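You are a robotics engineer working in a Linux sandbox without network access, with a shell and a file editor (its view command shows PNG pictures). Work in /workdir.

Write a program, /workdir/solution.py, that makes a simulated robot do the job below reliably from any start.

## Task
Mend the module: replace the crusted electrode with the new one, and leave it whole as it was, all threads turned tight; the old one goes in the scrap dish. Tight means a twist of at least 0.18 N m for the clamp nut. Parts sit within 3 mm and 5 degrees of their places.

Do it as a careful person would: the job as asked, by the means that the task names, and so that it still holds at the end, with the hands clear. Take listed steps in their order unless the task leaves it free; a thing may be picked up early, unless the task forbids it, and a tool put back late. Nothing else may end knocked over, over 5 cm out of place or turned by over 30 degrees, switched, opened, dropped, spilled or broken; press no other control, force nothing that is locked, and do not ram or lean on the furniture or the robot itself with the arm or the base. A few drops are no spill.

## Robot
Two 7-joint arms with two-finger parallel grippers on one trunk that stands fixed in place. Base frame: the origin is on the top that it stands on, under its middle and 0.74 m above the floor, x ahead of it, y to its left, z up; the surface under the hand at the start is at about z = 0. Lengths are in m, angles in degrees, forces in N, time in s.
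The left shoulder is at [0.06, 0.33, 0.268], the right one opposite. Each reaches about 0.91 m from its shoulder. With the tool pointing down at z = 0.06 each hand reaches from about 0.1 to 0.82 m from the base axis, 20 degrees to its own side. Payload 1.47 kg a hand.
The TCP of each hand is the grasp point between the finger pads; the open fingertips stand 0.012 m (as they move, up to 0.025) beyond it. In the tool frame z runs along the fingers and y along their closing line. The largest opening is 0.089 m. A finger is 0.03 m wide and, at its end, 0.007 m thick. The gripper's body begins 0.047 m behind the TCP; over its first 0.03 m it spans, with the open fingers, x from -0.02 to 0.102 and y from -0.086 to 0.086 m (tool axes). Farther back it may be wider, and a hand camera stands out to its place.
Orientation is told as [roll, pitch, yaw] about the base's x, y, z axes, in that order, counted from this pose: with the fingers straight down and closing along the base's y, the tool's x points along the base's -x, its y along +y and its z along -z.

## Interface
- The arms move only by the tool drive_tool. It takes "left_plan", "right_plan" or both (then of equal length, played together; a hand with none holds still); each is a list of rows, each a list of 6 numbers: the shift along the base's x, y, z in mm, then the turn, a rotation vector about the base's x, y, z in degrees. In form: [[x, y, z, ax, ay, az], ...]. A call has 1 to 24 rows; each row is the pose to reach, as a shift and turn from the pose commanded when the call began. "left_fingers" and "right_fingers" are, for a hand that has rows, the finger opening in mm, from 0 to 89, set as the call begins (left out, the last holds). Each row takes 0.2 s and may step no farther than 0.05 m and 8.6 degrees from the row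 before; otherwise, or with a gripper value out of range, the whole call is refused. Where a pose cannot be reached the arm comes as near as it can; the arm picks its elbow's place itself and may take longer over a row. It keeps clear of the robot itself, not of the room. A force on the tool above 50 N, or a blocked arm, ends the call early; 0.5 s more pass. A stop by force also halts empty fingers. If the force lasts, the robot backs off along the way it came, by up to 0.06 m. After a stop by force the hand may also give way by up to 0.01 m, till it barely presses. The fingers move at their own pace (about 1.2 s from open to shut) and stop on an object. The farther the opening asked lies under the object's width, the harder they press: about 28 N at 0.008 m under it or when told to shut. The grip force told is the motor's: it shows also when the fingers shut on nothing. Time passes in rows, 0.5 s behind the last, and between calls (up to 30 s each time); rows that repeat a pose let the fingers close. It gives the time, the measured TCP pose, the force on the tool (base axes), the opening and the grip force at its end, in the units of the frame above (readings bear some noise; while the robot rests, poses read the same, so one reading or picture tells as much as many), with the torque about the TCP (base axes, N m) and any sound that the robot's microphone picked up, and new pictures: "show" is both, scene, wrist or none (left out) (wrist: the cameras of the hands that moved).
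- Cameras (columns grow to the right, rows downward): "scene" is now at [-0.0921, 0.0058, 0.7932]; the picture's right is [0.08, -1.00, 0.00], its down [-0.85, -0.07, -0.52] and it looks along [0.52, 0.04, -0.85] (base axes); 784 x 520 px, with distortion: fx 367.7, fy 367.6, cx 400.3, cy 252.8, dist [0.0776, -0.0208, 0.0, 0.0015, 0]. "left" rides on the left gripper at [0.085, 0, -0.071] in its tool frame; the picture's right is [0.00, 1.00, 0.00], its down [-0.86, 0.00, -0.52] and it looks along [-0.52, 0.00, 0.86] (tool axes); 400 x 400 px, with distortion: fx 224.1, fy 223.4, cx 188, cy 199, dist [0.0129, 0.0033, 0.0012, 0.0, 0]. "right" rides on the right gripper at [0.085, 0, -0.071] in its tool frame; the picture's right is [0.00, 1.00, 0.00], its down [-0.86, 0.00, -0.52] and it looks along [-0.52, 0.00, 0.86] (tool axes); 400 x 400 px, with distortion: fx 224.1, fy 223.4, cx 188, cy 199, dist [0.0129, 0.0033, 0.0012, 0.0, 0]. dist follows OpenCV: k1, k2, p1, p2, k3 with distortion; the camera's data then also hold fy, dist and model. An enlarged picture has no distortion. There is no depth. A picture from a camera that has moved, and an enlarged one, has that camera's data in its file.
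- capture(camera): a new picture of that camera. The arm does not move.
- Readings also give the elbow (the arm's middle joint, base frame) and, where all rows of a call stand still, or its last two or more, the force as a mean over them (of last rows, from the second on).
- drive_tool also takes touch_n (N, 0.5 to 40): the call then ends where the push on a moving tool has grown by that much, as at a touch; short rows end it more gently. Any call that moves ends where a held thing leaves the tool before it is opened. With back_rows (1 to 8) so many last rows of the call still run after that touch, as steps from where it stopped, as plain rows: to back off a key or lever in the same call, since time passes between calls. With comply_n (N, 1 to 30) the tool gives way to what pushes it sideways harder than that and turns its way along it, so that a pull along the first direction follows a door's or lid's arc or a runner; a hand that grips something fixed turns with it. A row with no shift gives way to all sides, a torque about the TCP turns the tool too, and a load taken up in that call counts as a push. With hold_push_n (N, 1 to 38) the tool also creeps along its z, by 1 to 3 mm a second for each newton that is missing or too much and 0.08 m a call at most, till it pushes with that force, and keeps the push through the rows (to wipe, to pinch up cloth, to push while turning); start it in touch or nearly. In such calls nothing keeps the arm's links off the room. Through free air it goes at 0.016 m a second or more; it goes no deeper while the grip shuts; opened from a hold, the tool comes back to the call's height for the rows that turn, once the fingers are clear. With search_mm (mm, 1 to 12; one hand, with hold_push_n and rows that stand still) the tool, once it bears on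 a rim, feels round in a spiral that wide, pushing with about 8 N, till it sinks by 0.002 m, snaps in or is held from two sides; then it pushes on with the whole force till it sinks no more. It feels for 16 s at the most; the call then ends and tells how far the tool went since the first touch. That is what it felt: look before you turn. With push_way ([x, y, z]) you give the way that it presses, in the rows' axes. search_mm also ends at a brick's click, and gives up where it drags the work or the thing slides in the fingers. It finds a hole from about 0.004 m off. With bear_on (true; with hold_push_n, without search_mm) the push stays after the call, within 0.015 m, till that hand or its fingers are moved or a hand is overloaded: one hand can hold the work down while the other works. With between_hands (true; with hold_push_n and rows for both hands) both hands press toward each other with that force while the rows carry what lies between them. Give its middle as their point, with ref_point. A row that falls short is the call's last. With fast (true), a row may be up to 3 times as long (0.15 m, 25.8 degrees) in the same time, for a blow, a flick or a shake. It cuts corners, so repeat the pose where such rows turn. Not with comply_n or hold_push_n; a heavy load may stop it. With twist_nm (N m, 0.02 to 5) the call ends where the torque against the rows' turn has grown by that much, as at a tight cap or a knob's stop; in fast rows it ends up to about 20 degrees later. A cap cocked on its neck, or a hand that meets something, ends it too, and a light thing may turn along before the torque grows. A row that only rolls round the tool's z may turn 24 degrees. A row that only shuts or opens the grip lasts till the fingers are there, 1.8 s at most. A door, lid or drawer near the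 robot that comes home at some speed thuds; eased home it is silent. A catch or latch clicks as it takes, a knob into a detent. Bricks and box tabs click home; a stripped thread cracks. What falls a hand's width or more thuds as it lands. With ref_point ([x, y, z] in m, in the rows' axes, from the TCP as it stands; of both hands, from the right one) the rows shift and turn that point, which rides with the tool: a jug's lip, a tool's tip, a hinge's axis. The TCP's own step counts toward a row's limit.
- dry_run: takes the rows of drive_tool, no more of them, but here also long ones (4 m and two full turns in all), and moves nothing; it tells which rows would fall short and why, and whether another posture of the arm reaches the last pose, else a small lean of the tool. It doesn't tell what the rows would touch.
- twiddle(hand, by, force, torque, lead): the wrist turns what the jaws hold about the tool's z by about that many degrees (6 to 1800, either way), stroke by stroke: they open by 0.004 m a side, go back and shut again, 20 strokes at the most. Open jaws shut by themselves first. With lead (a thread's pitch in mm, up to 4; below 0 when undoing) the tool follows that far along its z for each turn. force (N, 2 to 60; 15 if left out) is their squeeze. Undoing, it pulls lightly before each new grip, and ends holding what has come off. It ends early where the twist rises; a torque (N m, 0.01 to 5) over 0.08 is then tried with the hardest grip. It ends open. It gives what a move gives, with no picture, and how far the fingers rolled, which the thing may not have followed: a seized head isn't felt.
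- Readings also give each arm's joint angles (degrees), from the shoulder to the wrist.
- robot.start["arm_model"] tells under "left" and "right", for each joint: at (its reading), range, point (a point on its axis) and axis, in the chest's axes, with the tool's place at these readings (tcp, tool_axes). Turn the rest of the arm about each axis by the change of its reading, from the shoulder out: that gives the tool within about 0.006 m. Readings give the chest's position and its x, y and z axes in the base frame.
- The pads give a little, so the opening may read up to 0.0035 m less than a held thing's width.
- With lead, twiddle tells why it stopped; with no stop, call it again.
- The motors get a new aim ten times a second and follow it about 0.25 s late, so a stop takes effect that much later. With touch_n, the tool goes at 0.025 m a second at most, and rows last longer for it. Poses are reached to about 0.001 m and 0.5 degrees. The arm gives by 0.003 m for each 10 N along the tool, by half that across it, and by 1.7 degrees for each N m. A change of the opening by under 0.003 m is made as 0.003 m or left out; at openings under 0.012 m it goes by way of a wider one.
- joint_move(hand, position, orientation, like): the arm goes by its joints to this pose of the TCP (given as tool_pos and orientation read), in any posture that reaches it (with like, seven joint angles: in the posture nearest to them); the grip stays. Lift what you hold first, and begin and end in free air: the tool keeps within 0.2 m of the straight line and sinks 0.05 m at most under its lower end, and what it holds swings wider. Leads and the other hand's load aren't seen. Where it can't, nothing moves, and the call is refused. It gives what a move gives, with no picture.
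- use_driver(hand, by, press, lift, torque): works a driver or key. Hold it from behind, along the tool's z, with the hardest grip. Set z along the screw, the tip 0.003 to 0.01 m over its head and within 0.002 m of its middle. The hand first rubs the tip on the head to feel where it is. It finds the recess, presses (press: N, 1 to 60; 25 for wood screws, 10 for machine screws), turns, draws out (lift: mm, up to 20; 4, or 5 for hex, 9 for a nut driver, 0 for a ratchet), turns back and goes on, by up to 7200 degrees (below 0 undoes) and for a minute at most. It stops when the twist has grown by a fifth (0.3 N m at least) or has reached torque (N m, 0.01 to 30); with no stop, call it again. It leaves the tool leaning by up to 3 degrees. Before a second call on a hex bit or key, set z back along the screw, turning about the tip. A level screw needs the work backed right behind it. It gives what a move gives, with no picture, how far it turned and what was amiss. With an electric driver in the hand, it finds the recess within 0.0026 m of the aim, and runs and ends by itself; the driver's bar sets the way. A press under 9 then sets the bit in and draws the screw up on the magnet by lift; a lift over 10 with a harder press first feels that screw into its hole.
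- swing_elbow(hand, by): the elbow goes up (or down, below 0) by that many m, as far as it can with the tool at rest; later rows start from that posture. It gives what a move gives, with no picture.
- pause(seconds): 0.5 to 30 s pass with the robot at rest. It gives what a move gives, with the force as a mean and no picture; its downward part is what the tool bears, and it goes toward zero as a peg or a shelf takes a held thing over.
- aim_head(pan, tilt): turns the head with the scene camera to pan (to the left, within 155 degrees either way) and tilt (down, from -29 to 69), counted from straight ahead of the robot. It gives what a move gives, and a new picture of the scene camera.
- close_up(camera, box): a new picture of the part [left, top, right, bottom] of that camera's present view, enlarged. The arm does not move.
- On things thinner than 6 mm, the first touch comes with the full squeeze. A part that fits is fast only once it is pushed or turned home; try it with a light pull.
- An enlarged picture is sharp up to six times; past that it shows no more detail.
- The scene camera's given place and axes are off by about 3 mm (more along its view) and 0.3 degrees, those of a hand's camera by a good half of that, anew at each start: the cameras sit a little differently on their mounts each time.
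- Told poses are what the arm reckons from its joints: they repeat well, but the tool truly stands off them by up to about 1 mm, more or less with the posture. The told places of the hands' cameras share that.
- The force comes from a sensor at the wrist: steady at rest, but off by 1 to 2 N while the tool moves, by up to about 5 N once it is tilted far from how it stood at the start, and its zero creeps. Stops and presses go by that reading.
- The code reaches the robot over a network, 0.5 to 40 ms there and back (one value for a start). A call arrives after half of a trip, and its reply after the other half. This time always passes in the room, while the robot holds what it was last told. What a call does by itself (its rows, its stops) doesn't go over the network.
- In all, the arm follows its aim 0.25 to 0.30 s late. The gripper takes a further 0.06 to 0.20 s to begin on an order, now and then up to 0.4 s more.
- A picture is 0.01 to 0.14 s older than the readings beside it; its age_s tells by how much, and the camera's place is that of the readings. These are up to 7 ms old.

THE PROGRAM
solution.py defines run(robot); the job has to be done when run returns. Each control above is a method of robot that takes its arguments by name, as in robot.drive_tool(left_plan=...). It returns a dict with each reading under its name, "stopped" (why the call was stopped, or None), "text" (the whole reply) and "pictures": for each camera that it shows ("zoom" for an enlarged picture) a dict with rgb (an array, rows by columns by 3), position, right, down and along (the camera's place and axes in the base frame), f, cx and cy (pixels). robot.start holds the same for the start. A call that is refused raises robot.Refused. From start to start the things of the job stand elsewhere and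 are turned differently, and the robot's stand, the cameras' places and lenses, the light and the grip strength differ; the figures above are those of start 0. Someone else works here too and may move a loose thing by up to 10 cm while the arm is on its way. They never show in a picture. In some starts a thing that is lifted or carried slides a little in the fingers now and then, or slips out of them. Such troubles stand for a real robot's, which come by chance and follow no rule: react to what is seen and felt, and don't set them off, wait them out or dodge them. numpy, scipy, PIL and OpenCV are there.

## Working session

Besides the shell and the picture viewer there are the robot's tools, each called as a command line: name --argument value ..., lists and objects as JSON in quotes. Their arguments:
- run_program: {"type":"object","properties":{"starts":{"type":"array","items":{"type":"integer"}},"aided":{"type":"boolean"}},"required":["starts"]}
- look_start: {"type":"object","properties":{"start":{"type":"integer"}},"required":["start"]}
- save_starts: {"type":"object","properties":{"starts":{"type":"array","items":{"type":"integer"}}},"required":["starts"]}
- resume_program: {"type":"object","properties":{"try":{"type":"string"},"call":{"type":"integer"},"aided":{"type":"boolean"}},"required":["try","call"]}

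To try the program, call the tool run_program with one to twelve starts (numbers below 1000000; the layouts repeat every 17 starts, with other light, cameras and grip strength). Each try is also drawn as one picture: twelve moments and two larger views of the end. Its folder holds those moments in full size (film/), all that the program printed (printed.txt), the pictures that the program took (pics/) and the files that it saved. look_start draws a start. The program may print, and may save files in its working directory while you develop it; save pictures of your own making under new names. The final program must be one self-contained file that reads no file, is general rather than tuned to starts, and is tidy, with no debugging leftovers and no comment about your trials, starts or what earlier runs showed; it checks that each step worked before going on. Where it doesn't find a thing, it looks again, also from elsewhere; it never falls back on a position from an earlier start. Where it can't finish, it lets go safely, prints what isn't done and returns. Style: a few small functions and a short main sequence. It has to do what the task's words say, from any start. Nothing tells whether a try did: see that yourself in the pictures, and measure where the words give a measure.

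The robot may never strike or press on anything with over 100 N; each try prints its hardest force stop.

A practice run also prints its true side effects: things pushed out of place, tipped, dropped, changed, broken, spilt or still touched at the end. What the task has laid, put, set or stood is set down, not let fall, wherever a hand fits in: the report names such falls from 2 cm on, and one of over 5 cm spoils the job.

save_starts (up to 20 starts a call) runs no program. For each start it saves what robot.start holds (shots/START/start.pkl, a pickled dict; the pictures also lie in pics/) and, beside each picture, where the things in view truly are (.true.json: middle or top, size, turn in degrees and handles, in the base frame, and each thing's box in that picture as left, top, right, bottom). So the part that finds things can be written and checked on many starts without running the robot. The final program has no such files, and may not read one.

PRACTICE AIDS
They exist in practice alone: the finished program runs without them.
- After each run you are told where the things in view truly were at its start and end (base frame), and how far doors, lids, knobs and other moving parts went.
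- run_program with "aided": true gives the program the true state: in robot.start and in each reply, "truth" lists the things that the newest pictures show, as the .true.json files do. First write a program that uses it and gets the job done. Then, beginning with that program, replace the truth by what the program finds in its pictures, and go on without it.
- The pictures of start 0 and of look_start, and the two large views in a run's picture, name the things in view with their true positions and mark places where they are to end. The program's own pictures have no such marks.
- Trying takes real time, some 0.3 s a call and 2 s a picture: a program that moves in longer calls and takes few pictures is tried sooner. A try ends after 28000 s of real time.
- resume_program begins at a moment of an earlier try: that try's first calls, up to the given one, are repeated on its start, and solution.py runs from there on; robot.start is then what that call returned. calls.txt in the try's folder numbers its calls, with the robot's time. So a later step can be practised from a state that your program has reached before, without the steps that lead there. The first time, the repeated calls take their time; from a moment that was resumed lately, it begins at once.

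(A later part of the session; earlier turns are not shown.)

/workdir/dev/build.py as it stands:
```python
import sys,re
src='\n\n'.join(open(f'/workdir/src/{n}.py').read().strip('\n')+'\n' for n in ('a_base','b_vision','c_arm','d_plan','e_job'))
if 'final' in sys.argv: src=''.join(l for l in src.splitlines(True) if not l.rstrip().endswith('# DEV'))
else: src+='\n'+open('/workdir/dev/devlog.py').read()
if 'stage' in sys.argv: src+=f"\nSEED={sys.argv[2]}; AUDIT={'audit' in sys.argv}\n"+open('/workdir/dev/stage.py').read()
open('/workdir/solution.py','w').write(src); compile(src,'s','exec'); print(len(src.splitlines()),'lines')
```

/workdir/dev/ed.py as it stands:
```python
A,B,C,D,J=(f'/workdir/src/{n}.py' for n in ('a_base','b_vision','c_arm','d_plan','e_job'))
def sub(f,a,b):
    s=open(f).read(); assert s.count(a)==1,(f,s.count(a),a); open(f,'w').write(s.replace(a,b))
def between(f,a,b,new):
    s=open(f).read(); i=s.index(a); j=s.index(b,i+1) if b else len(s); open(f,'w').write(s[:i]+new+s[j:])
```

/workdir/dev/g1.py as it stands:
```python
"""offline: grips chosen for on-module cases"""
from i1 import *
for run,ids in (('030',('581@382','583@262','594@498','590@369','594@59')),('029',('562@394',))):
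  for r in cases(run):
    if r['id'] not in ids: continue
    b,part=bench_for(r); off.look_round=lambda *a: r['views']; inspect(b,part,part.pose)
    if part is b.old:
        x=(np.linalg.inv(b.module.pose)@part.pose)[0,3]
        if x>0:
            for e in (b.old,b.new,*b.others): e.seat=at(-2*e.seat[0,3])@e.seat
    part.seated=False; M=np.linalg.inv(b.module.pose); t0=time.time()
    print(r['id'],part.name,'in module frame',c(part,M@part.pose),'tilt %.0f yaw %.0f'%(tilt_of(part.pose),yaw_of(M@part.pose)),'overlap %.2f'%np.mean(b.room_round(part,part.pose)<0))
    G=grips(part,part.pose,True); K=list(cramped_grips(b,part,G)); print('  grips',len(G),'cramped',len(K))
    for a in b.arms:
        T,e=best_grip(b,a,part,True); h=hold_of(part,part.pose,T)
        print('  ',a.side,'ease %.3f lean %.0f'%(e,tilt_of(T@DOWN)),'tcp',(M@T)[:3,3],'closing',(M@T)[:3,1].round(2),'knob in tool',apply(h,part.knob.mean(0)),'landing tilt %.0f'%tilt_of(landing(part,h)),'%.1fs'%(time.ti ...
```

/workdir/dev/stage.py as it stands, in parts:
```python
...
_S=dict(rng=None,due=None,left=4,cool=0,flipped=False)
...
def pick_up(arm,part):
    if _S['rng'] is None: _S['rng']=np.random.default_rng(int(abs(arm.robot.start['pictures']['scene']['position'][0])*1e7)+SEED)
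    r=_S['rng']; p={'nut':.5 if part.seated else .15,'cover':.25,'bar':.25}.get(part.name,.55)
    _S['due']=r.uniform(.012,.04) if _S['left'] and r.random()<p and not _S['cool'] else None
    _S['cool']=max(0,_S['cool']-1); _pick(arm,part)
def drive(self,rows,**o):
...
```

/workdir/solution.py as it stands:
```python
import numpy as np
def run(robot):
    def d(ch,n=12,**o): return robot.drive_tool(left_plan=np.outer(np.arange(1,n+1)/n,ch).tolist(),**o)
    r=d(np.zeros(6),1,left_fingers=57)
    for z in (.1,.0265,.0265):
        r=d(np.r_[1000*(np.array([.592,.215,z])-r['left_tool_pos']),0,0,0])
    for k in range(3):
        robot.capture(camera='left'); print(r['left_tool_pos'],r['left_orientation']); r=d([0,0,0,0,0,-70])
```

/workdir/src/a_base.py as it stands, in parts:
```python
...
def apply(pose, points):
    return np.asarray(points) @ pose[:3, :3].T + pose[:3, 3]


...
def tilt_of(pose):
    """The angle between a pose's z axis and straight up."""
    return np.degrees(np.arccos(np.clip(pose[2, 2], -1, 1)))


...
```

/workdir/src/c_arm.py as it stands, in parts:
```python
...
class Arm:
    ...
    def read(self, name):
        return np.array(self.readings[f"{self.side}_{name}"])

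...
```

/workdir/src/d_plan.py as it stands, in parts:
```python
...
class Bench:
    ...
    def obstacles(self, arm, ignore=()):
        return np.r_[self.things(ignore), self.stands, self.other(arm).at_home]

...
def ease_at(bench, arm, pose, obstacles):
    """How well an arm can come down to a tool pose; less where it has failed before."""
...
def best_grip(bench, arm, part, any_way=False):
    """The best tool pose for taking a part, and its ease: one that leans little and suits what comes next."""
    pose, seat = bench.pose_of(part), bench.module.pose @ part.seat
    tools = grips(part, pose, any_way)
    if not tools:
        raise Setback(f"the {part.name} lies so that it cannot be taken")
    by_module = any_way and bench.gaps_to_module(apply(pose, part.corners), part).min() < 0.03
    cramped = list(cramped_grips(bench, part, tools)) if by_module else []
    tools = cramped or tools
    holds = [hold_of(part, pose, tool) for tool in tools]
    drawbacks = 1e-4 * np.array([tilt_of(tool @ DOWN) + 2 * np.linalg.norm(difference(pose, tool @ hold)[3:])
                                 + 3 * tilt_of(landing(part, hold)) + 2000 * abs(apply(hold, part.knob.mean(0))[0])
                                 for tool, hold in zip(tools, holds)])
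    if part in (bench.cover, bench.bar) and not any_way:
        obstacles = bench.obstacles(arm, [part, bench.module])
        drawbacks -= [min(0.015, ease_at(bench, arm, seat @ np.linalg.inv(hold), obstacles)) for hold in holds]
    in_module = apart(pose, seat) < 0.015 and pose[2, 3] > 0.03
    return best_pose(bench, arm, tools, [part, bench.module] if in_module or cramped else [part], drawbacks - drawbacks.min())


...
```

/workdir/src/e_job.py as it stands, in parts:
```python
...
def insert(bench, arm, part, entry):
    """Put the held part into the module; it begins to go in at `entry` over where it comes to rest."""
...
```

```bash
cd /workdir/dev && timeout 570 python3 s2.py
```

```text
 0 left  0.035 0.031 cov:26/143 nut:23/138 nut:17/137 bar:31/141 cru:37/118 | new:35/136 bar:31/141 nut:23/137 nut:17/138 cov:26/149 6s
 1 right -4.000 0.031 cov:65/143 nut:25/138 nut:55/138 bar:66/141 cru:35/124 | new:22/140 bar:66/141 nut:25/138 nut:55/145 cov:50/166 3s
 2 left  0.027 -4.000 cov:36/143 nut:19/137 nut:32/137 bar:69/141 cru:74/118 | new:20/135 bar:69/141 nut:19/137 nut:32/137 cov:36/149 11s
 3 right 0.024 0.030 cov:34/143 nut:35/138 nut:17/138 bar:53/141 cru:43/141 | new[l lean 20]:46/32 new:40/118 bar:53/141 nut:35/137 nut:17/137 cov:34/149 7s
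 4 left  0.023 0.021 cov:58/296 nut:21/138 nut:18/137 bar:37/140 cru:37/118 | new[l lean 33]:76/299 new:43/118 bar:37/140 nut:21/138 nut:18/137 cov:58/296 7s
 5 left  0.034 -4.000 cov:33/143 nut:19/137 nut:33/138 bar:36/141 cru:42/118 | new(0.011):32/117 bar:36/141 nut:80/138 nut:33/138 cov:33/149 6s
 6 left  0.031 -1.114 cov:39/143 nut:20/138 nut:18/138 bar:35/141 cru:47/118 | new:24/118 bar:35/141 nut:20/138 nut:18/137 cov:39/149 4s
 7 left  0.036 0.015 cov:27/143 nut:35/140 nut:35/137 bar:26/141 cru:41/118 | new:35/141 bar:26/141 nut:35/138 nut:35/137 cov:27/149 7s
 8 left  0.033 0.003 cov:41/143 nut:23/137 nut:30/138 bar:50/141 cru:36/118 | new:26/118 bar:50/141 nut:23/137 nut:30/138 cov:41/149 3s
 9 left  0.030 -1.062 cov:36/143 nut:79/138 nut:18/138 bar:37/141 cru:49/118 | new(0.014)[l lean 33]:54/111 new:44/226 bar:37/141 nut:39/138 nut:18/138 cov:36/149 5s
10 left  0.028 0.020 cov:34/143 nut:26/138 nut:35/138 bar:50/141 cru:40/118 | new(0.014)[l lean 60]:41/236 new:34/118 bar:50/141 nut:26/138 nut:24/138 cov:34/149(seat 0.009) 5s
11 left  0.030 0.026 cov:35/143 nut:20/138 nut:52/138 bar:46/191 cru:40/118 | new[l lean 20]:19/16 new:39/141 bar:46/191 nut:20/138 nut:15/138 cov:35/149 4s
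12 right -1.086 0.025 cov:32/143 nut:28/138 nut(0.011):66/138 bar:39/141 cru:36/118(dish 0.012) | new:24/141 bar:39/141 nut:28/138 nut:37/138(seat 0.013) cov:32/149 4s
13 left  0.031 0.029 cov:40/143 nut:37/138 nut:24/138 bar:43/141 cru:39/141 | new[l lean 33]:63/128 new:43/118 bar:43/141 nut:37/138 nut:24/137 cov:40/149 7s
14 left  0.032 -4.000 cov:22/143 nut:27/138 nut:22/138 bar:31/141 cru:46/129 | new[r lean 33]:80/133 new:47/118 bar:31/141 nut:27/137 nut:22/138 cov:22/149 7s
15 left  0.034 -4.000 cov:35/143 nut:30/138 nut:36/138 bar:36/141 cru:48/118 | new:26/132 bar:36/141 nut:79/137 nut:36/147 cov:35/149 5s
16 right 0.021 0.027 cov:43/143 nut:17/138 nut:34/138 bar:32/140 cru:17/118 cru:29/44 | new[r lean 20]:59/111 new:69/118 bar:32/140 nut:17/137 nut:34/137 cov:43/149 5s
```

```bash
cd /workdir && cat > /tmp/e6.py <<'EOF'
import sys; sys.path.insert(0,'/workdir/dev')
from ed import *
sub(D,"2000 * abs(apply(hold, part.knob.mean(0))[0])","1000 * np.linalg.norm(apply(hold, part.knob.mean(0)))")
EOF
python3 /tmp/e6.py && cd dev && cat >> g1.py <<'EOF'
    if r['id'] in ('594@498','590@369'):
        for T in K[:200]:
            if tilt_of(T@DOWN)<25 and (part is b.bar or tilt_of(T@DOWN)<5): print('      lean %.0f'%tilt_of(T@DOWN),(M@T)[:3,3],'%.3f'%ease_at(b,b.arms[0],T,b.obstacles(b.arms[0],[part,b.module])))
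EOF
sed -i "s/('581@382','583@262','594@498','590@369','594@59')),('029',('562@394',))/('594@498','590@369')),/" g1.py && timeout 570 python3 g1.py
```

```text
590@369 nut in module frame [ 0.089 -0.001  0.124] tilt 1 yaw -2 overlap 0.00
  grips 108 cramped 106
   left ease 0.023 lean 21 tcp [0.091 0.003 0.146] closing [-0.85  0.53 -0.01] knob in tool [-0.004  0.     0.021] landing tilt 0 0.5s
   right ease 0.023 lean 20 tcp [ 0.086 -0.     0.147] closing [-0.04 -1.    0.02] knob in tool [-0.004  0.     0.021] landing tilt 0 1.0s
      lean 1 [ 0.089 -0.     0.143] 0.016
      lean 1 [ 0.089 -0.     0.143] 0.016
      lean 1 [ 0.089 -0.     0.143] 0.016
      lean 1 [ 0.089 -0.     0.143] 0.015
      lean 1 [ 0.089 -0.     0.143] -0.005
      lean 1 [ 0.089 -0.     0.143] -0.001
      lean 1 [ 0.089 -0.     0.143] 0.001
      lean 1 [ 0.089 -0.     0.143] 0.016
      lean 1 [ 0.089 -0.     0.143] 0.016
      lean 1 [ 0.089 -0.     0.143] 0.016
      lean 1 [ 0.089 -0.     0.143] 0.016
      lean 1 [ 0.089 -0.     0.143] 0.016
594@498 bar in module frame [-0.001 -0.041  0.051] tilt 0 yaw -3 overlap 0.00
  grips 18 cramped 15
   left ease 0.025 lean 0 tcp [-0.097 -0.036  0.077] closing [-0.06 -1.    0.  ] knob in tool [ 0.096 -0.     0.025] landing tilt 0 0.3s
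   right ease 0.025 lean 0 tcp [-0.097 -0.036  0.077] closing [ 0.06  1.   -0.  ] knob in tool [-0.096  0.     0.025] landing tilt 0 0.6s
      lean 0 [-0.097 -0.036  0.077] 0.025
      lean 20 [-0.094 -0.036  0.081] 0.025
      lean 20 [-0.1   -0.036  0.081] 0.025
      lean 0 [-0.097 -0.036  0.077] 0.025
      lean 20 [-0.1   -0.036  0.081] 0.025
      lean 20 [ 0.098 -0.047  0.081] -1.000
```

```bash
cd /workdir && python3 - <<'EOF'
s=open('dev/stage.py').read()
s=s.replace("""    _S['cool']=max(0""","""    if SEED>=100:
        lo,hi,p={'nut':(.008,.04,.5),'bar':(.03,.075,.45),'cover':(.01,.06,.2)}.get(part.name,(.024,.042,1))
        _S['due']=r.uniform(lo,hi) if part.seated and _S['left'] and r.random()<p and not (_S['cool'] and r.random()<.5) else None
    _S['cool']=max(0""")
open('dev/stage.py','w').write(s)
EOF
python3 dev/build.py stage 100
```

```text
1647 lines
```

run_program --starts '[595,596,597,598,599,600,601,602,603,604,605,606]' --aided true

```text
start 595: the program ran to its end; ended at 953 s after 520 calls; force stops 0; side effects: none; picture: runs/034_start595/film.png
truly, at the start (base frame, m): electrode module middle [0.478, -0.039, 0.061], turned 167.0 degrees; sodium electrode middle [0.533, -0.051, 0.076], turned 167.0 degrees; new electrode middle [0.732, 0.093, 0.023], turned -27.0 degrees; chloride electrode middle [0.478, -0.039, 0.076], turned 167.0 degrees; calcium electrode middle [0.451, -0.033, 0.076], turned 167.0 degrees; reference electrode middle [0.424, -0.027, 0.076], turned 167.0 degrees; clamp bar middle [0.478, -0.039, 0.105], turned 167.0 degrees; clamp nut middle [0.564, -0.058, 0.119], turned 167.0 degrees; clamp nut middle [0.392, -0.02, 0.119], turned 167.0 degrees; electrode cover middle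 [0.478, -0.039, 0.1], turned 167.0 degrees; crusted electrode middle [0.506, -0.045, 0.076], turned 167.0 degrees; dish top [0.226, -0.074, 0.004], turned 142.0 degrees; module leaflet middle [0.558, -0.283, 0.133], turned -166.0 degrees; scrap dish middle [0.226, -0.074, 0.013], turned 142.0 degrees
truly, at the end (base frame, m): electrode module middle [0.478, -0.038, 0.061], turned 167.0 degrees; sodium electrode middle [0.532, -0.05, 0.076], turned 167.0 degrees; new electrode middle [0.505, -0.044, 0.076], turned -13.0 degrees; chloride electrode middle [0.478, -0.039, 0.076], turned 167.0 degrees; calcium electrode middle [0.45, -0.032, 0.076], turned 167.0 degrees; reference electrode middle [0.423, -0.026, 0.076], turned 167.0 degrees; clamp bar middle [0.478, -0.039, 0.105], turned 167.0 degrees; clamp nut middle [0.564, -0.058, 0.119], turned -30.0 degrees; clamp nut middle [0.392, -0.019, 0.119], turned -117.0 degrees; electrode cover middle [0.478, -0.038, 0.1], turned 167.0 degrees; crusted electrode middle [0.224, -0.075, 0.027], turned -173.0 degrees; dish top [0.226, -0.074, 0.004], turned 142.0 degrees; module leaflet middle [0.558, -0.284, 0.133], turned -166.0 degrees
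 342.0 SETBACK staged drop of the bar
 468.6 SETBACK the left hand touched something on its way down

start 596: the program ran to its end; ended at 1084 s after 591 calls; force stops 0; side effects: none; picture: runs/034_start596/film.png
truly, at the start (base frame, m): electrode module middle [0.6, -0.156, 0.061], turned 110.0 degrees; sodium electrode middle [0.62, -0.208, 0.076], turned 110.0 degrees; new electrode middle [0.609, -0.346, 0.023], turned 44.0 degrees; chloride electrode middle [0.6, -0.156, 0.076], turned 110.0 degrees; calcium electrode middle [0.591, -0.129, 0.076], turned 110.0 degrees; reference electrode middle [0.581, -0.103, 0.076], turned 110.0 degrees; clamp bar middle [0.6, -0.155, 0.105], turned 110.0 degrees; clamp nut middle [0.631, -0.238, 0.119], turned 110.0 degrees; clamp nut middle [0.57, -0.073, 0.119], turned 110.0 degrees; electrode cover middle [0.6, -0.156, 0.1], turned 110.0 degrees; crusted electrode middle [0.61, -0.182, 0.076], turned 110.0 degrees; dish top [0.556, 0.083, 0.004], turned -12.0 degrees; module leaflet middle [0.416, -0.205, 0.133], turned 92.0 degrees; scrap dish middle [0.556, 0.083, 0.013], turned -12.0 degrees
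truly, at the end (base frame, m): electrode module middle [0.601, -0.156, 0.061], turned 110.0 degrees; sodium electrode middle [0.62, -0.208, 0.076], turned 110.0 degrees; new electrode middle [0.61, -0.181, 0.076], turned 110.0 degrees; chloride electrode middle [0.601, -0.156, 0.076], turned 111.0 degrees; calcium electrode middle [0.591, -0.129, 0.076], turned 110.0 degrees; reference electrode middle [0.581, -0.103, 0.076], turned 110.0 degrees; clamp bar middle [0.601, -0.156, 0.105], turned 110.0 degrees; clamp nut middle [0.631, -0.238, 0.119], turned -70.0 degrees; clamp nut middle [0.57, -0.073, 0.119], turned -64.0 degrees; electrode cover middle [0.601, -0.156, 0.1], turned 110.0 degrees; crusted electrode middle [0.558, 0.082, 0.027], turned -13.0 degrees; dish top [0.557, 0.083, 0.004], turned -12.0 degrees; module leaflet middle [0.416, -0.205, 0.133], turned 92.0 degrees
 314.8 SETBACK staged drop of the bar
 385.9 SETBACK staged drop of the crusted electrode
 455.9 SETBACK the fingers missed the crusted electrode
 652.1 SETBACK the bar has moved

start 597: the program ran to its end; ended at 3130 s after 1156 calls; force stops 0; side effects: none; picture: runs/034_start597/film.png
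truly, at the start (base frame, m): electrode module middle [0.342, 0.414, 0.061], turned 166.0 degrees; sodium electrode middle [0.396, 0.4, 0.076], turned 166.0 degrees; new electrode middle [0.518, 0.438, 0.023], turned -36.0 degrees; chloride electrode middle [0.342, 0.414, 0.076], turned 166.0 degrees; calcium electrode middle [0.314, 0.421, 0.076], turned 166.0 degrees; reference electrode middle [0.287, 0.427, 0.076], turned 166.0 degrees; clamp bar middle [0.342, 0.414, 0.105], turned 166.0 degrees; clamp nut middle [0.427, 0.392, 0.119], turned 166.0 degrees; clamp nut middle [0.256, 0.435, 0.119], turned 166.0 degrees; electrode cover middle [0.342, 0.414, 0.1], turned 166.0 degrees; crusted electrode middle [0.369, 0.407, 0.076], turned 166.0 degrees; dish top [0.259, 0.161, 0.004], turned -178.0 degrees; module leaflet middle [0.521, 0.004, 0.133], turned -138.0 degrees; scrap dish middle [0.259, 0.161, 0.013], turned -178.0 degrees
truly, at the end (base frame, m): electrode module middle [0.339, 0.413, 0.061], turned 166.0 degrees; sodium electrode middle [0.393, 0.399, 0.076], turned 166.0 degrees; new electrode middle [0.518, 0.438, 0.023], turned -36.0 degrees; chloride electrode middle [0.339, 0.413, 0.076], turned 166.0 degrees; calcium electrode middle [0.312, 0.419, 0.076], turned 166.0 degrees; reference electrode middle [0.285, 0.426, 0.076], turned 166.0 degrees; clamp bar middle [0.324, 0.284, 0.01], turned -4.0 degrees; clamp nut middle [0.36, 0.238, 0.008], turned -19.0 degrees; clamp nut middle [0.44, 0.25, 0.008], turned 18.0 degrees; electrode cover middle [0.461, 0.65, 0.055], turned -161.0 degrees; crusted electrode middle [0.366, 0.406, 0.076], turned 166.0 degrees; dish top [0.259, 0.161, 0.004], turned -178.0 degrees
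 277.2 SETBACK staged drop of the nut
 312.3 SETBACK staged drop of the nut
 391.9 SETBACK staged drop of the bar
 731.1 SETBACK the bar is nowhere to be seen
1047.5 SETBACK the bar is nowhere to be seen
1247.5 SETBACK the bar lies so that it cannot be taken
1482.7 SETBACK the bar is nowhere to be seen
1725.2 SETBACK the bar is nowhere to be seen
1967.0 SETBACK the bar is nowhere to be seen
2212.4 SETBACK the bar is nowhere to be seen
2436.8 SETBACK the bar is nowhere to be seen
2644.4 SETBACK the bar is nowhere to be seen
2866.5 SETBACK the bar is nowhere to be seen
3104.0 SETBACK the bar is nowhere to be seen
Stopped because the bar is nowhere to be seen. Not done: take the bar off, find the crusted electrode, scrap the crusted electrode, fit the new electrode, put the bar on, screw a nut tight, screw a nut tight, put the cover on, draw the hands back

start 598: the program ran to its end; ended at 1346 s after 404 calls; force stops 0; side effects: none; picture: runs/034_start598/film.png
truly, at the start (base frame, m): electrode module middle [0.585, -0.004, 0.061], turned 148.0 degrees; sodium electrode middle [0.632, -0.034, 0.076], turned 148.0 degrees; new electrode middle [0.745, 0.125, 0.023], turned -98.0 degrees; chloride electrode middle [0.585, -0.004, 0.076], turned 148.0 degrees; calcium electrode middle [0.561, 0.011, 0.076], turned 148.0 degrees; reference electrode middle [0.538, 0.026, 0.076], turned 148.0 degrees; clamp bar middle [0.585, -0.004, 0.105], turned 148.0 degrees; clamp nut middle [0.659, -0.051, 0.119], turned 148.0 degrees; clamp nut middle [0.51, 0.043, 0.119], turned 148.0 degrees; electrode cover middle [0.585, -0.004, 0.1], turned 148.0 degrees; crusted electrode middle [0.608, -0.019, 0.076], turned 148.0 degrees; dish top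 [0.295, 0.094, 0.004], turned -69.0 degrees; scrap dish middle [0.295, 0.094, 0.013], turned -69.0 degrees; module leaflet middle [0.546, -0.279, 0.133], turned -169.0 degrees
truly, at the end (base frame, m): electrode module middle [0.585, -0.004, 0.061], turned 148.0 degrees; sodium electrode middle [0.632, -0.034, 0.076], turned 148.0 degrees; new electrode middle [0.745, 0.125, 0.023], turned -98.0 degrees; chloride electrode middle [0.585, -0.004, 0.076], turned 148.0 degrees; calcium electrode middle [0.561, 0.011, 0.076], turned 148.0 degrees; reference electrode middle [0.538, 0.026, 0.076], turned 148.0 degrees; clamp bar middle [0.585, -0.004, 0.105], turned 148.0 degrees; clamp nut middle [0.659, -0.051, 0.119], turned 148.0 degrees; clamp nut middle [0.51, 0.043, 0.119], turned 148.0 degrees; electrode cover middle [0.585, -0.004, 0.1], turned 148.0 degrees; crusted electrode middle [0.608, -0.019, 0.076], turned 148.0 degrees; dish top [0.295, 0.094, 0.004], turned -69.0 degrees; module leaflet middle [0.546, -0.279, 0.133], turned -169.0 degrees
  36.8 SETBACK the module is not seen alike from all sides
 138.7 SETBACK the module is nowhere to be seen
 257.7 SETBACK the module is nowhere to be seen
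 377.9 SETBACK the module is nowhere to be seen
 500.6 SETBACK the module is nowhere to be seen
 619.8 SETBACK the module is nowhere to be seen
 738.8 SETBACK the module is nowhere to be seen
 854.9 SETBACK the module is nowhere to be seen
 971.2 SETBACK the module is nowhere to be seen
1087.6 SETBACK the module is nowhere to be seen
1206.7 SETBACK the module is nowhere to be seen
1325.3 SETBACK the module is nowhere to be seen
Stopped because the module is nowhere to be seen. Not done: measure the module, take the cover off, take a nut off, take a nut off, take the bar off, find the crusted electrode, scrap the crusted electrode, fit the new electrode, put the bar on, screw a nut tight, screw a nut tight, put the cover on, draw the hands back

start 599: the program ran to its end; ended at 1438 s after 752 calls; force stops 0; side effects: none; picture: runs/034_start599/film.png
truly, at the start (base frame, m): electrode module middle [0.209, 0.074, 0.061], turned -142.0 degrees; sodium electrode middle [0.253, 0.108, 0.076], turned -142.0 degrees; new electrode middle [0.189, 0.37, 0.023], turned -36.0 degrees; chloride electrode middle [0.209, 0.074, 0.076], turned -142.0 degrees; calcium electrode middle [0.187, 0.057, 0.076], turned -142.0 degrees; reference electrode middle [0.164, 0.04, 0.076], turned -142.0 degrees; clamp bar middle [0.209, 0.074, 0.105], turned -142.0 degrees; clamp nut middle [0.279, 0.128, 0.119], turned -142.0 degrees; clamp nut middle [0.139, 0.02, 0.119], turned -142.0 degrees; electrode cover middle [0.209, 0.074, 0.1], turned -142.0 degrees; crusted electrode middle [0.231, 0.091, 0.076], turned -142.0 degrees; dish top [0.202, -0.192, 0.004], turned -83.0 degrees; module leaflet middle [0.497, 0.09, 0.133], turned -82.0 degrees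; scrap dish middle [0.202, -0.192, 0.013], turned -83.0 degrees
truly, at the end (base frame, m): electrode module middle [0.207, 0.077, 0.061], turned -141.0 degrees; sodium electrode middle [0.25, 0.112, 0.076], turned -141.0 degrees; new electrode middle [0.229, 0.095, 0.076], turned 40.0 degrees; chloride electrode middle [0.207, 0.077, 0.076], turned -141.0 degrees; calcium electrode middle [0.185, 0.06, 0.076], turned -141.0 degrees; reference electrode middle [0.163, 0.042, 0.076], turned -141.0 degrees; clamp bar middle [0.207, 0.078, 0.105], turned -141.0 degrees; clamp nut middle [0.276, 0.132, 0.119], turned 40.0 degrees; clamp nut middle [0.139, 0.022, 0.119], turned 81.0 degrees; electrode cover middle [0.207, 0.077, 0.1], turned -141.0 degrees; crusted electrode middle [0.2, -0.195, 0.027], turned -127.0 degrees; dish top [0.202, -0.192, 0.004], turned -83.0 degrees; module leaflet middle [0.497, 0.09, 0.133], turned -82.0 degrees; black electrode plate middle [0.29, -0.427, 0.038], turned -90.0 degrees
 184.9 SETBACK staged drop of the nut
 352.2 SETBACK staged drop of the nut
 389.6 SETBACK the left hand touched something on its way down
 428.4 SETBACK the left hand touched something on its way down
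 467.7 SETBACK the nut is upside down
 586.3 SETBACK staged drop of the crusted electrode
1087.5 SETBACK the nut is upside down
1170.4 SETBACK the nut is not where it was

start 600: the program ran to its end; ended at 995 s after 582 calls; force stops 0; side effects: none; picture: runs/034_start600/film.png
truly, at the start (base frame, m): electrode module middle [0.387, 0.332, 0.061], turned -152.0 degrees; sodium electrode middle [0.436, 0.358, 0.076], turned -152.0 degrees; new electrode middle [0.221, 0.503, 0.023], turned -107.0 degrees; chloride electrode middle [0.387, 0.332, 0.076], turned -152.0 degrees; calcium electrode middle [0.362, 0.319, 0.076], turned -152.0 degrees; reference electrode middle [0.337, 0.306, 0.076], turned -152.0 degrees; clamp bar middle [0.387, 0.332, 0.105], turned -152.0 degrees; clamp nut middle [0.465, 0.373, 0.119], turned -152.0 degrees; clamp nut middle [0.309, 0.291, 0.119], turned -152.0 degrees; electrode cover middle [0.387, 0.332, 0.1], turned -152.0 degrees; crusted electrode middle [0.412, 0.345, 0.076], turned -152.0 degrees; dish top [0.168, 0.116, 0.004], turned 168.0 degrees; module leaflet middle [0.413, -0.001, 0.133], turned -129.0 degrees; scrap dish middle [0.168, 0.116, 0.013], turned 168.0 degrees
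truly, at the end (base frame, m): electrode module middle [0.385, 0.332, 0.061], turned -153.0 degrees; sodium electrode middle [0.435, 0.358, 0.076], turned -153.0 degrees; new electrode middle [0.41, 0.345, 0.076], turned -152.0 degrees; chloride electrode middle [0.385, 0.332, 0.076], turned -153.0 degrees; calcium electrode middle [0.36, 0.32, 0.076], turned -153.0 degrees; reference electrode middle [0.335, 0.307, 0.076], turned -153.0 degrees; clamp bar middle [0.385, 0.333, 0.105], turned -153.0 degrees; clamp nut middle [0.463, 0.373, 0.119], turned 34.0 degrees; clamp nut middle [0.307, 0.292, 0.119], turned 14.0 degrees; electrode cover middle [0.385, 0.332, 0.1], turned -153.0 degrees; crusted electrode middle [0.181, 0.114, 0.027], turned -150.0 degrees; dish top [0.168, 0.115, 0.004], turned 168.0 degrees
 167.6 SETBACK staged drop of the nut
 365.1 SETBACK staged drop of the bar
 434.1 SETBACK staged drop of the crusted electrode
 471.9 SETBACK staged drop of the crusted electrode

start 601: the program ran to its end; ended at 1318 s after 739 calls; force stops 0; side effects: none; picture: runs/034_start601/film.png
truly, at the start (base frame, m): electrode module middle [0.361, 0.211, 0.061], turned -120.0 degrees; sodium electrode middle [0.388, 0.26, 0.076], turned -120.0 degrees; new electrode middle [0.534, 0.315, 0.023], turned 70.0 degrees; chloride electrode middle [0.361, 0.211, 0.076], turned -120.0 degrees; calcium electrode middle [0.347, 0.187, 0.076], turned -120.0 degrees; reference electrode middle [0.333, 0.162, 0.076], turned -120.0 degrees; clamp bar middle [0.36, 0.211, 0.105], turned -120.0 degrees; clamp nut middle [0.404, 0.287, 0.119], turned -120.0 degrees; clamp nut middle [0.317, 0.135, 0.119], turned -120.0 degrees; electrode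 cover middle [0.361, 0.211, 0.1], turned -120.0 degrees; crusted electrode middle [0.374, 0.235, 0.076], turned -120.0 degrees; dish top [0.201, -0.086, 0.004], turned -136.0 degrees; module leaflet middle [0.502, -0.034, 0.133], turned -131.0 degrees; scrap dish middle [0.201, -0.086, 0.013], turned -136.0 degrees
truly, at the end (base frame, m): electrode module middle [0.358, 0.212, 0.061], turned -120.0 degrees; sodium electrode middle [0.387, 0.26, 0.076], turned -120.0 degrees; new electrode middle [0.372, 0.236, 0.076], turned 60.0 degrees; chloride electrode middle [0.359, 0.212, 0.076], turned -120.0 degrees; calcium electrode middle [0.345, 0.188, 0.076], turned -120.0 degrees; reference electrode middle [0.33, 0.163, 0.076], turned -120.0 degrees; clamp bar middle [0.358, 0.211, 0.105], turned -121.0 degrees; clamp nut middle [0.403, 0.288, 0.119], turned 141.0 degrees; clamp nut middle [0.314, 0.136, 0.119], turned -78.0 degrees; electrode cover middle [0.358, 0.212, 0.1], turned -120.0 degrees; crusted electrode middle [0.202, -0.09, 0.027], turned -89.0 degrees; dish top [0.201, -0.086, 0.004], turned -136.0 degrees
 168.9 SETBACK staged drop of the nut
 205.0 SETBACK the left hand touched something on its way down
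 244.4 SETBACK the nut has moved
 280.9 SETBACK the nut is upside down
 311.6 SETBACK the nut is upside down
 474.6 SETBACK staged drop of the nut
 518.2 SETBACK staged drop of the nut
 656.0 SETBACK staged drop of the crusted electrode
 852.2 SETBACK the nut is upside down

start 602: the program ran to its end; ended at 966 s after 563 calls; force stops 0; side effects: none; picture: runs/034_start602/film.png
truly, at the start (base frame, m): electrode module middle [0.457, 0.087, 0.061], turned 171.0 degrees; sodium electrode middle [0.512, 0.078, 0.076], turned 171.0 degrees; new electrode middle [0.741, 0.162, 0.023], turned -174.0 degrees; chloride electrode middle [0.457, 0.087, 0.076], turned 171.0 degrees; calcium electrode middle [0.429, 0.091, 0.076], turned 171.0 degrees; reference electrode middle [0.401, 0.096, 0.076], turned 171.0 degrees; clamp bar middle [0.457, 0.087, 0.105], turned 171.0 degrees; clamp nut middle [0.544, 0.073, 0.119], turned 171.0 degrees; clamp nut middle [0.37, 0.101, 0.119], turned 171.0 degrees; electrode cover middle [0.457, 0.087, 0.1], turned 171.0 degrees; crusted electrode middle [0.484, 0.083, 0.076], turned 171.0 degrees; dish top [0.161, 0.083, 0.004], turned 163.0 degrees; module leaflet middle [0.418, -0.18, 0.133], turned 161.0 degrees; scrap dish middle [0.161, 0.083, 0.013], turned 163.0 degrees
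truly, at the end (base frame, m): electrode module middle [0.456, 0.087, 0.061], turned 171.0 degrees; sodium electrode middle [0.512, 0.078, 0.076], turned 169.0 degrees; new electrode middle [0.484, 0.083, 0.076], turned 171.0 degrees; chloride electrode middle [0.456, 0.087, 0.076], turned 171.0 degrees; calcium electrode middle [0.429, 0.092, 0.076], turned 171.0 degrees; reference electrode middle [0.401, 0.096, 0.076], turned 171.0 degrees; clamp bar middle [0.456, 0.087, 0.105], turned 171.0 degrees; clamp nut middle [0.543, 0.074, 0.119], turned 24.0 degrees; clamp nut middle [0.37, 0.101, 0.119], turned -51.0 degrees; electrode cover middle [0.456, 0.087, 0.1], turned 171.0 degrees; crusted electrode middle [0.174, 0.078, 0.027], turned 159.0 degrees; dish top [0.161, 0.083, 0.004], turned 163.0 degrees; module leaflet middle [0.418, -0.18, 0.133], turned 161.0 degrees
 282.9 SETBACK staged drop of the nut
 364.0 SETBACK staged drop of the crusted electrode
 402.2 SETBACK staged drop of the crusted electrode

start 603: the program ran to its end; ended at 977 s after 527 calls; force stops 0; side effects: none; picture: runs/034_start603/film.png
truly, at the start (base frame, m): electrode module middle [0.276, 0.19, 0.061], turned -157.0 degrees; sodium electrode middle [0.328, 0.212, 0.076], turned -157.0 degrees; new electrode middle [0.336, 0.394, 0.023], turned -100.0 degrees; chloride electrode middle [0.276, 0.19, 0.076], turned -157.0 degrees; calcium electrode middle [0.251, 0.179, 0.076], turned -157.0 degrees; reference electrode middle [0.225, 0.168, 0.076], turned -157.0 degrees; clamp bar middle [0.276, 0.19, 0.105], turned -157.0 degrees; clamp nut middle [0.357, 0.224, 0.119], turned -157.0 degrees; clamp nut middle [0.196, 0.155, 0.119], turned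 -157.0 degrees; electrode cover middle [0.276, 0.19, 0.1], turned -157.0 degrees; crusted electrode middle [0.302, 0.201, 0.076], turned -157.0 degrees; dish top [0.144, -0.028, 0.004], turned -158.0 degrees; module leaflet middle [0.466, -0.047, 0.133], turned -146.0 degrees; scrap dish middle [0.144, -0.028, 0.013], turned -158.0 degrees
truly, at the end (base frame, m): electrode module middle [0.275, 0.19, 0.061], turned -157.0 degrees; sodium electrode middle [0.326, 0.213, 0.076], turned -157.0 degrees; new electrode middle [0.3, 0.202, 0.076], turned -157.0 degrees; chloride electrode middle [0.274, 0.191, 0.076], turned -157.0 degrees; calcium electrode middle [0.249, 0.18, 0.076], turned -157.0 degrees; reference electrode middle [0.223, 0.169, 0.076], turned -157.0 degrees; clamp bar middle [0.275, 0.191, 0.105], turned -157.0 degrees; clamp nut middle [0.339, 0.05, 0.008], turned 22.0 degrees; clamp nut middle [0.492, 0.099, 0.014], turned 5.0 degrees; electrode cover middle [0.489, 0.256, 0.055], turned -103.0 degrees; crusted electrode middle [0.143, -0.024, 0.027], turned -69.0 degrees; dish top [0.145, -0.029, 0.004], turned -158.0 degrees
  60.3 SETBACK the cover slipped out of the fingers
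 208.4 SETBACK staged drop of the nut
 436.1 SETBACK staged drop of the crusted electrode
 471.8 SETBACK staged drop of the crusted electrode
 504.7 SETBACK staged drop of the crusted electrode
 686.5 SETBACK the bar has moved
 778.2 SETBACK the nut is out of reach
 795.7 SETBACK the nut is out of reach
 813.1 SETBACK the nut is out of reach
 830.7 SETBACK the nut is out of reach
 847.9 SETBACK the nut is out of reach
 866.0 SETBACK the nut is out of reach
 883.3 SETBACK the nut is out of reach
 901.8 SETBACK the nut is out of reach
 919.4 SETBACK the nut is out of reach
 937.9 SETBACK the nut is out of reach
 955.1 SETBACK the nut is out of reach
 972.4 SETBACK the nut is out of reach
Stopped because the nut is out of reach. Not done: screw a nut tight, screw a nut tight, put the cover on, draw the hands back

start 604: the program ran to its end; ended at 1197 s after 655 calls; force stops 0; side effects: none; picture: runs/034_start604/film.png
truly, at the start (base frame, m): electrode module middle [0.279, 0.176, 0.061], turned -102.0 degrees; sodium electrode middle [0.291, 0.23, 0.076], turned -102.0 degrees; chloride electrode middle [0.279, 0.176, 0.076], turned -102.0 degrees; calcium electrode middle [0.274, 0.148, 0.076], turned -102.0 degrees; reference electrode middle [0.268, 0.121, 0.076], turned -102.0 degrees; clamp bar middle [0.279, 0.176, 0.105], turned -102.0 degrees; clamp nut middle [0.298, 0.262, 0.119], turned -102.0 degrees; clamp nut middle [0.261, 0.09, 0.119], turned -102.0 degrees; electrode cover middle [0.279, 0.176, 0.1], turned -102.0 degrees; crusted electrode middle [0.285, 0.203, 0.076], turned -102.0 degrees; dish top [0.226, -0.174, 0.004], turned -119.0 degrees; module leaflet middle [0.515, 0.025, 0.133], turned -97.0 degrees
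truly, at the end (base frame, m): electrode module middle [0.279, 0.176, 0.061], turned -102.0 degrees; sodium electrode middle [0.29, 0.231, 0.076], turned -102.0 degrees; new electrode middle [0.285, 0.203, 0.076], turned 78.0 degrees; chloride electrode middle [0.279, 0.176, 0.076], turned -102.0 degrees; calcium electrode middle [0.273, 0.148, 0.076], turned -102.0 degrees; reference electrode middle [0.268, 0.121, 0.076], turned -102.0 degrees; clamp bar middle [0.279, 0.176, 0.105], turned -101.0 degrees; clamp nut middle [0.297, 0.262, 0.119], turned 176.0 degrees; clamp nut middle [0.261, 0.089, 0.119], turned -32.0 degrees; electrode cover middle [0.279, 0.176, 0.1], turned -102.0 degrees; crusted electrode middle [0.226, -0.175, 0.027], turned -119.0 degrees; dish top [0.226, -0.174, 0.004], turned -119.0 degrees
  49.8 SETBACK staged drop of the cover
  91.8 SETBACK the cover slipped out of the fingers
 285.3 SETBACK the nut does not come off
 315.7 SETBACK staged drop of the nut
 473.9 SETBACK staged drop of the nut
 564.4 SETBACK staged drop of the bar

start 605: the program ran to its end; ended at 833 s after 391 calls; force stops 0; side effects: none; picture: runs/034_start605/film.png
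truly, at the start (base frame, m): electrode module middle [0.237, 0.072, 0.061], turned -127.0 degrees; sodium electrode middle [0.27, 0.117, 0.076], turned -127.0 degrees; new electrode middle [0.01, -0.149, 0.023], turned 4.0 degrees; chloride electrode middle [0.237, 0.072, 0.076], turned -127.0 degrees; calcium electrode middle [0.22, 0.049, 0.076], turned -127.0 degrees; reference electrode middle [0.204, 0.027, 0.076], turned -127.0 degrees; clamp bar middle [0.237, 0.072, 0.105], turned -127.0 degrees; clamp nut middle [0.29, 0.142, 0.119], turned -127.0 degrees; clamp nut middle [0.185, 0.001, 0.119], turned -127.0 degrees; electrode cover middle [0.237, 0.072, 0.1], turned -127.0 degrees; crusted electrode middle [0.254, 0.094, 0.076], turned -127.0 degrees; dish top [0.221, -0.215, 0.004], turned -85.0 degrees; module leaflet middle [0.512, -0.109, 0.133], turned -93.0 degrees; scrap dish middle [0.221, -0.215, 0.013], turned -85.0 degrees
truly, at the end (base frame, m): electrode module middle [0.236, 0.073, 0.061], turned -126.0 degrees; sodium electrode middle [0.269, 0.118, 0.076], turned -126.0 degrees; new electrode middle [0.252, 0.096, 0.076], turned 54.0 degrees; chloride electrode middle [0.236, 0.073, 0.076], turned -126.0 degrees; calcium electrode middle [0.219, 0.05, 0.076], turned -126.0 degrees; reference electrode middle [0.203, 0.028, 0.076], turned -126.0 degrees; clamp bar middle [0.236, 0.073, 0.105], turned -126.0 degrees; clamp nut middle [0.3, -0.09, 0.008], turned -2.0 degrees; clamp nut middle [0.375, -0.056, 0.008], turned 51.0 degrees; electrode cover middle [0.4, 0.269, 0.055], turned 160.0 degrees; crusted electrode middle [0.22, -0.216, 0.027], turned -129.0 degrees; dish top [0.221, -0.215, 0.004], turned -85.0 degrees; module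 leaflet middle [0.512, -0.109, 0.133], turned -93.0 degrees
 171.4 SETBACK staged drop of the nut
 317.7 SETBACK staged drop of the bar
 559.4 SETBACK the bar has moved
 647.6 SETBACK the nut is upside down
 715.4 SETBACK joint_move was refused: it found no way there; nothing moved
 715.4 SETBACK joint_move was refused: it found no way there; nothing moved
 715.4 SETBACK joint_move was refused: it found no way there; nothing moved
 715.4 SETBACK joint_move was refused: it found no way there; nothing moved
 715.4 SETBACK joint_move was refused: it found no way there; nothing moved
 715.4 SETBACK there is no room to set the nut down
 715.4 SETBACK there is no room to set the nut down
 715.4 SETBACK there is no room to set the nut down
 715.4 SETBACK there is no room to set the nut down
 715.4 SETBACK there is no room to set the nut down
 715.4 SETBACK there is no room to set the nut down
Stopped because there is no room to set the nut down. Not done: screw a nut tight, screw a nut tight, put the cover on, draw the hands back

start 606: the program ran to its end; ended at 710 s after 380 calls; force stops 0; side effects: none; picture: runs/034_start606/film.png
truly, at the start (base frame, m): electrode module middle [0.235, 0.104, 0.061], turned -125.0 degrees; sodium electrode middle [0.267, 0.149, 0.076], turned -125.0 degrees; new electrode middle [0.25, 0.305, 0.023], turned 123.0 degrees; chloride electrode middle [0.235, 0.104, 0.076], turned -125.0 degrees; calcium electrode middle [0.218, 0.081, 0.076], turned -125.0 degrees; reference electrode middle [0.202, 0.058, 0.076], turned -125.0 degrees; clamp bar middle [0.235, 0.104, 0.105], turned -125.0 degrees; clamp nut middle [0.286, 0.175, 0.119], turned -125.0 degrees; clamp nut middle [0.184, 0.032, 0.119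], turned -125.0 degrees; electrode cover middle [0.235, 0.104, 0.1], turned -125.0 degrees; crusted electrode middle [0.251, 0.127, 0.076], turned -125.0 degrees; dish top [0.203, -0.178, 0.004], turned -71.0 degrees; module leaflet middle [0.515, 0.218, 0.133], turned -88.0 degrees
truly, at the end (base frame, m): electrode module middle [0.235, 0.104, 0.061], turned -125.0 degrees; sodium electrode middle [0.267, 0.149, 0.076], turned -127.0 degrees; new electrode middle [0.25, 0.126, 0.076], turned -125.0 degrees; chloride electrode middle [0.235, 0.104, 0.076], turned -125.0 degrees; calcium electrode middle [0.219, 0.081, 0.076], turned -125.0 degrees; reference electrode middle [0.202, 0.058, 0.076], turned -125.0 degrees; clamp bar middle [0.352, 0.024, 0.006], turned -128.0 degrees; clamp nut middle [0.5, -0.071, 0.008], turned -148.0 degrees; clamp nut middle [0.499, -0.152, 0.008], turned 122.0 degrees; electrode cover middle [0.37, -0.139, 0.055], turned -84.0 degrees; crusted electrode middle [0.202, -0.176, 0.027], turned -161.0 degrees; dish top [0.203, -0.179, 0.004], turned -71.0 degrees; module leaflet middle [0.515, 0.218, 0.133], turned -88.0 degrees; black electrode plate middle [0.29, -0.427, 0.038], turned -90.0 degrees
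  53.1 SETBACK staged drop of the cover
 192.1 SETBACK staged drop of the nut
 401.9 SETBACK staged drop of the bar
 481.8 SETBACK staged drop of the crusted electrode
 695.1 SETBACK there is no room to set the bar down
 695.1 SETBACK there is no room to set the bar down
 695.1 SETBACK there is no room to set the bar down
 695.1 SETBACK there is no room to set the bar down
 695.1 SETBACK there is no room to set the bar down
 695.1 SETBACK there is no room to set the bar down
 695.1 SETBACK there is no room to set the bar down
 695.1 SETBACK there is no room to set the bar down
 695.1 SETBACK there is no room to set the bar down
 695.1 SETBACK there is no room to set the bar down
 695.1 SETBACK there is no room to set the bar down
 695.1 SETBACK there is no room to set the bar down
Stopped because there is no room to set the bar down. Not done: put the bar on, screw a nut tight, screw a nut tight, put the cover on, draw the hands back
```

```bash
cd /workdir && cut -c1-220 runs/034_start598/log.txt | head -40; ls runs/034_start598/pics | grep png | head -16; cat dev/mont.py; cat dev/lg.sh
```

```text
   0.0 == find the parts
  13.1 sweep module ['0.88 0.597 0.000', '0.88 0.597 0.000', '0.82 0.587 -0.007', '0.82 0.587 -0.007']
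  13.1 sweep dish ['1.00 0.306 0.099', '1.00 0.306 0.099', '0.98 0.297 0.092', '0.98 0.297 0.092']
  13.1 sweep new electrode ['0.89 0.758 0.131', '0.89 0.758 0.131', '0.79 0.758 0.131', '0.79 0.758 0.131', '0.77 0.742 0.126', '0.77 0.742 0.126']
  13.1 worker right [[-1.0, 0.0, 0.26], [0.45, -0.89, 1.09], [1.0, -0.0, 1.27]]
  13.1 == measure the module
  36.8 calibrate [0.14 0.69 0.14 0.05] (-5.7 -4.7 -1.3 | -0.4 0.4 0.4) truth err 7.6 4.8 yaw -0.6 z 0.061/0.026 tilt 0/0
  36.8 SETBACK the module is not seen alike from all sides
  50.7 inspect module [{'centre': [0.585, -0.004, 0.061], 'yaw': 148.0, 'tilt': 0}]
  50.7     0.16 [ 0.585 -0.004 -0.   ] tilt 0 truth err 0.3 0.4 yaw -0.3 z 0.061/0.025 tilt 0/0
  50.7     0.16 [ 0.585 -0.004 -0.   ] tilt 0 truth err 0.3 0.4 yaw -0.3 z 0.061/0.025 tilt 0/0
  50.7     0.15 [ 0.585 -0.004 -0.   ] tilt 0 truth err 0.4 0.3 yaw -0.3 z 0.061/0.025 tilt 0/0
  50.7     0.15 [ 0.585 -0.004 -0.   ] tilt 0 truth err 0.4 0.3 yaw -0.3 z 0.061/0.025 tilt 0/0
  50.7 sweep module []
  73.5 sweep module ['0.87 0.597 0.000', '0.87 0.597 0.000', '0.84 0.587 -0.007', '0.84 0.587 -0.007']
  85.4 sweep module ['0.93 0.583 -0.008', '0.93 0.583 -0.008', '0.85 0.595 0.005', '0.85 0.595 0.005']
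 100.0 sweep module ['0.84 0.593 -0.003', '0.84 0.593 -0.003', '0.84 0.585 -0.004', '0.84 0.585 -0.004']
 119.3 sweep module ['0.77 0.581 -0.004', '0.77 0.581 -0.004']
 138.7 sweep module ['0.70 0.587 -0.004', '0.70 0.587 -0.004']
 138.7 SETBACK the module is nowhere to be seen
 161.9 inspect module [{'centre': [0.585, -0.004, 0.061], 'yaw': 148.0, 'tilt': 0}]
 161.9     0.16 [ 0.586 -0.004 -0.   ] tilt 0 truth err 0.6 0.1 yaw -0.3 z 0.061/0.025 tilt 0/0
 161.9     0.16 [ 0.586 -0.004 -0.   ] tilt 0 truth err 0.6 0.1 yaw -0.3 z 0.061/0.025 tilt 0/0
 161.9     0.16 [ 0.585 -0.004 -0.   ] tilt 0 truth err 0.4 0.3 yaw -0.4 z 0.061/0.025 tilt 0/0
 161.9     0.16 [ 0.585 -0.004 -0.   ] tilt 0 truth err 0.4 0.3 yaw -0.4 z 0.061/0.025 tilt 0/0
 161.9 sweep module []
 190.1 sweep module ['0.88 0.597 0.000', '0.88 0.597 0.000', '0.84 0.587 -0.007', '0.84 0.587 -0.007']
 204.4 sweep module ['0.92 0.584 -0.007', '0.92 0.584 -0.007', '0.85 0.595 0.005', '0.85 0.595 0.005']
 219.5 sweep module ['0.85 0.593 -0.003', '0.85 0.593 -0.003', '0.85 0.584 -0.004', '0.85 0.584 -0.004']
 238.7 sweep module ['0.77 0.582 -0.004', '0.77 0.582 -0.004']
 257.7 sweep module ['0.65 0.586 -0.004', '0.65 0.586 -0.004']
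 257.7 SETBACK the module is nowhere to be seen
 280.8 inspect module [{'centre': [0.585, -0.004, 0.061], 'yaw': 148.0, 'tilt': 0}]
 280.8     0.16 [ 0.585 -0.004 -0.   ] tilt 0 truth err 0.5 0.1 yaw -0.2 z 0.061/0.025 tilt 0/0
 280.8     0.16 [ 0.585 -0.004 -0.   ] tilt 0 truth err 0.5 0.1 yaw -0.2 z 0.061/0.025 tilt 0/0
 280.8     0.16 [ 0.585 -0.004 -0.   ] tilt 0 truth err 0.3 0.2 yaw -0.3 z 0.061/0.025 tilt 0/0
 280.8     0.16 [ 0.585 -0.004 -0.   ] tilt 0 truth err 0.3 0.2 yaw -0.3 z 0.061/0.025 tilt 0/0
 280.8 sweep module []
 309.5 sweep module ['0.88 0.597 0.000', '0.88 0.597 0.000', '0.83 0.587 -0.007', '0.83 0.587 -0.007']
 323.5 sweep module ['0.92 0.584 -0.007', '0.92 0.584 -0.007', '0.85 0.595 0.005', '0.85 0.595 0.005']
000_left.png
000_right.png
000_scene.png
007_scene.png
008_left.png
009_right.png
012_right.png
014_right.png
017_right.png
019_right.png
022_right.png
024_right.png
027_right.png
029_right.png
035_scene.png
036_left.png
import sys,glob
from PIL import Image, ImageDraw
fs=sys.argv[2:]; n=int(sys.argv[1])
ims=[Image.open(f).convert('RGB') for f in fs]
w=max(i.width for i in ims); h=max(i.height for i in ims)
W=Image.new('RGB',(w*n,h*((len(ims)+n-1)//n)))
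for i,(f,im) in enumerate(zip(fs,ims)):
    ImageDraw.Draw(im).text((3,3),f.split('/')[-1],fill=(255,0,255))
    W.paste(im,((i%n)*w,(i//n)*h))
W.save('/tmp/m.png')
#!/bin/bash
# lg.sh RUN START FROM TO : condensed log
awk -v a=$3 -v b=$4 '$1>=a && $1<=b' /workdir/runs/$1_start$2/log.txt | grep -v -E "stroke|settle|gap nut|locate module|red in|locate dish|lifted|straddle${5:+|$5}" | awk '/^ *[0-9.]+ +-?[01]\.[0-9]+ \[/{n++; if(n>2) next} !/^ *[0-9.]+ +-?[01]\.[0-9]+ \[/{n=0} {print}' | sed "s/'centre': //g; s/truth err/te/; s/electrode/el/g" | cut -c1-150
```

```bash
cd /workdir && python3 dev/mont.py 4 runs/034_start598/pics/0{12,14,17,19}_right.png && grep -h " calibrate " runs/0{28,29,30,34}_start*/log.txt | awk '{print $3,$4,$5,$6}' | tr '\n' ';'
```

```text
[0.78 0.68 0.75 0.78];[0.67 0.7 0.71 0.68];[0.73 0.64 0.74 0.66];[0.75 0.8 0.72 0.78];[0.78 0.69 0.74 0.69];[0.77 0.69 0.76 0.76];[0.64 0.63 0.83 0.73];[0.96 0.73 0.97 0.7;[0.74 0.77 0.72 0.67];[0.78 0.78 0.77 0.76];[0.77 0.73 0.76 0.85];[0.74 0.63 0.79 0.78];[0.85 0.64 0.93 0.74];[0.77 0.7 0.77 0.69];[0.74 0.86 0.74 0.76];[0.78 0.77 0.75 0.85];[0.87 0.67 0.89 0.75];[0.71 0.53 0.76 0.76];[0.87 0.69 0.62 0.65];[0.89 0.65 0.91 0.63];[0.79 0.77 0.77 0.81];[0.77 0.67 0.77 0.65];[0.68 0.68 0.76 0.73];[0.57 0.79 0.78 0.67];[0.89 0.71 0.86 0.71];[0.85 0.75 0.77 0.78];[0.77 0.67 0.76 0.86];[0.8 0.76 0.77 0.77];[0.9 0.74 0.88 0.7;[0.73 0.65 0.74 0.71];[0.77 0.68 0.76 0.86];[0.72 0.7 0.73 0.79];[0.84 0.74 0.9 0.74];[0.79 0.72 0.83 0.65];[0.82 0.64 0.93 0.71];[0.7 0.8 0.7 0.64];[0.9 0.71 0.87 0.74];[0.79 0.8 0.76 0.73];[0.69 0.77 0.71 0.84];[0.14 0.69 0.14 0.05];[0.69 0.76 0.77 0.68];[0.9 0.76 0.87 0.73];[0.75 0.7 0.78 0.78];[0.67 0.67 0.84 0.67];[0.85 0.63 0.93 0.67];[0.73 0.8 0.74 0.79];[0.8 0.74 0.72 0.78];[0.79 0.74 0.76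 0.68];
```

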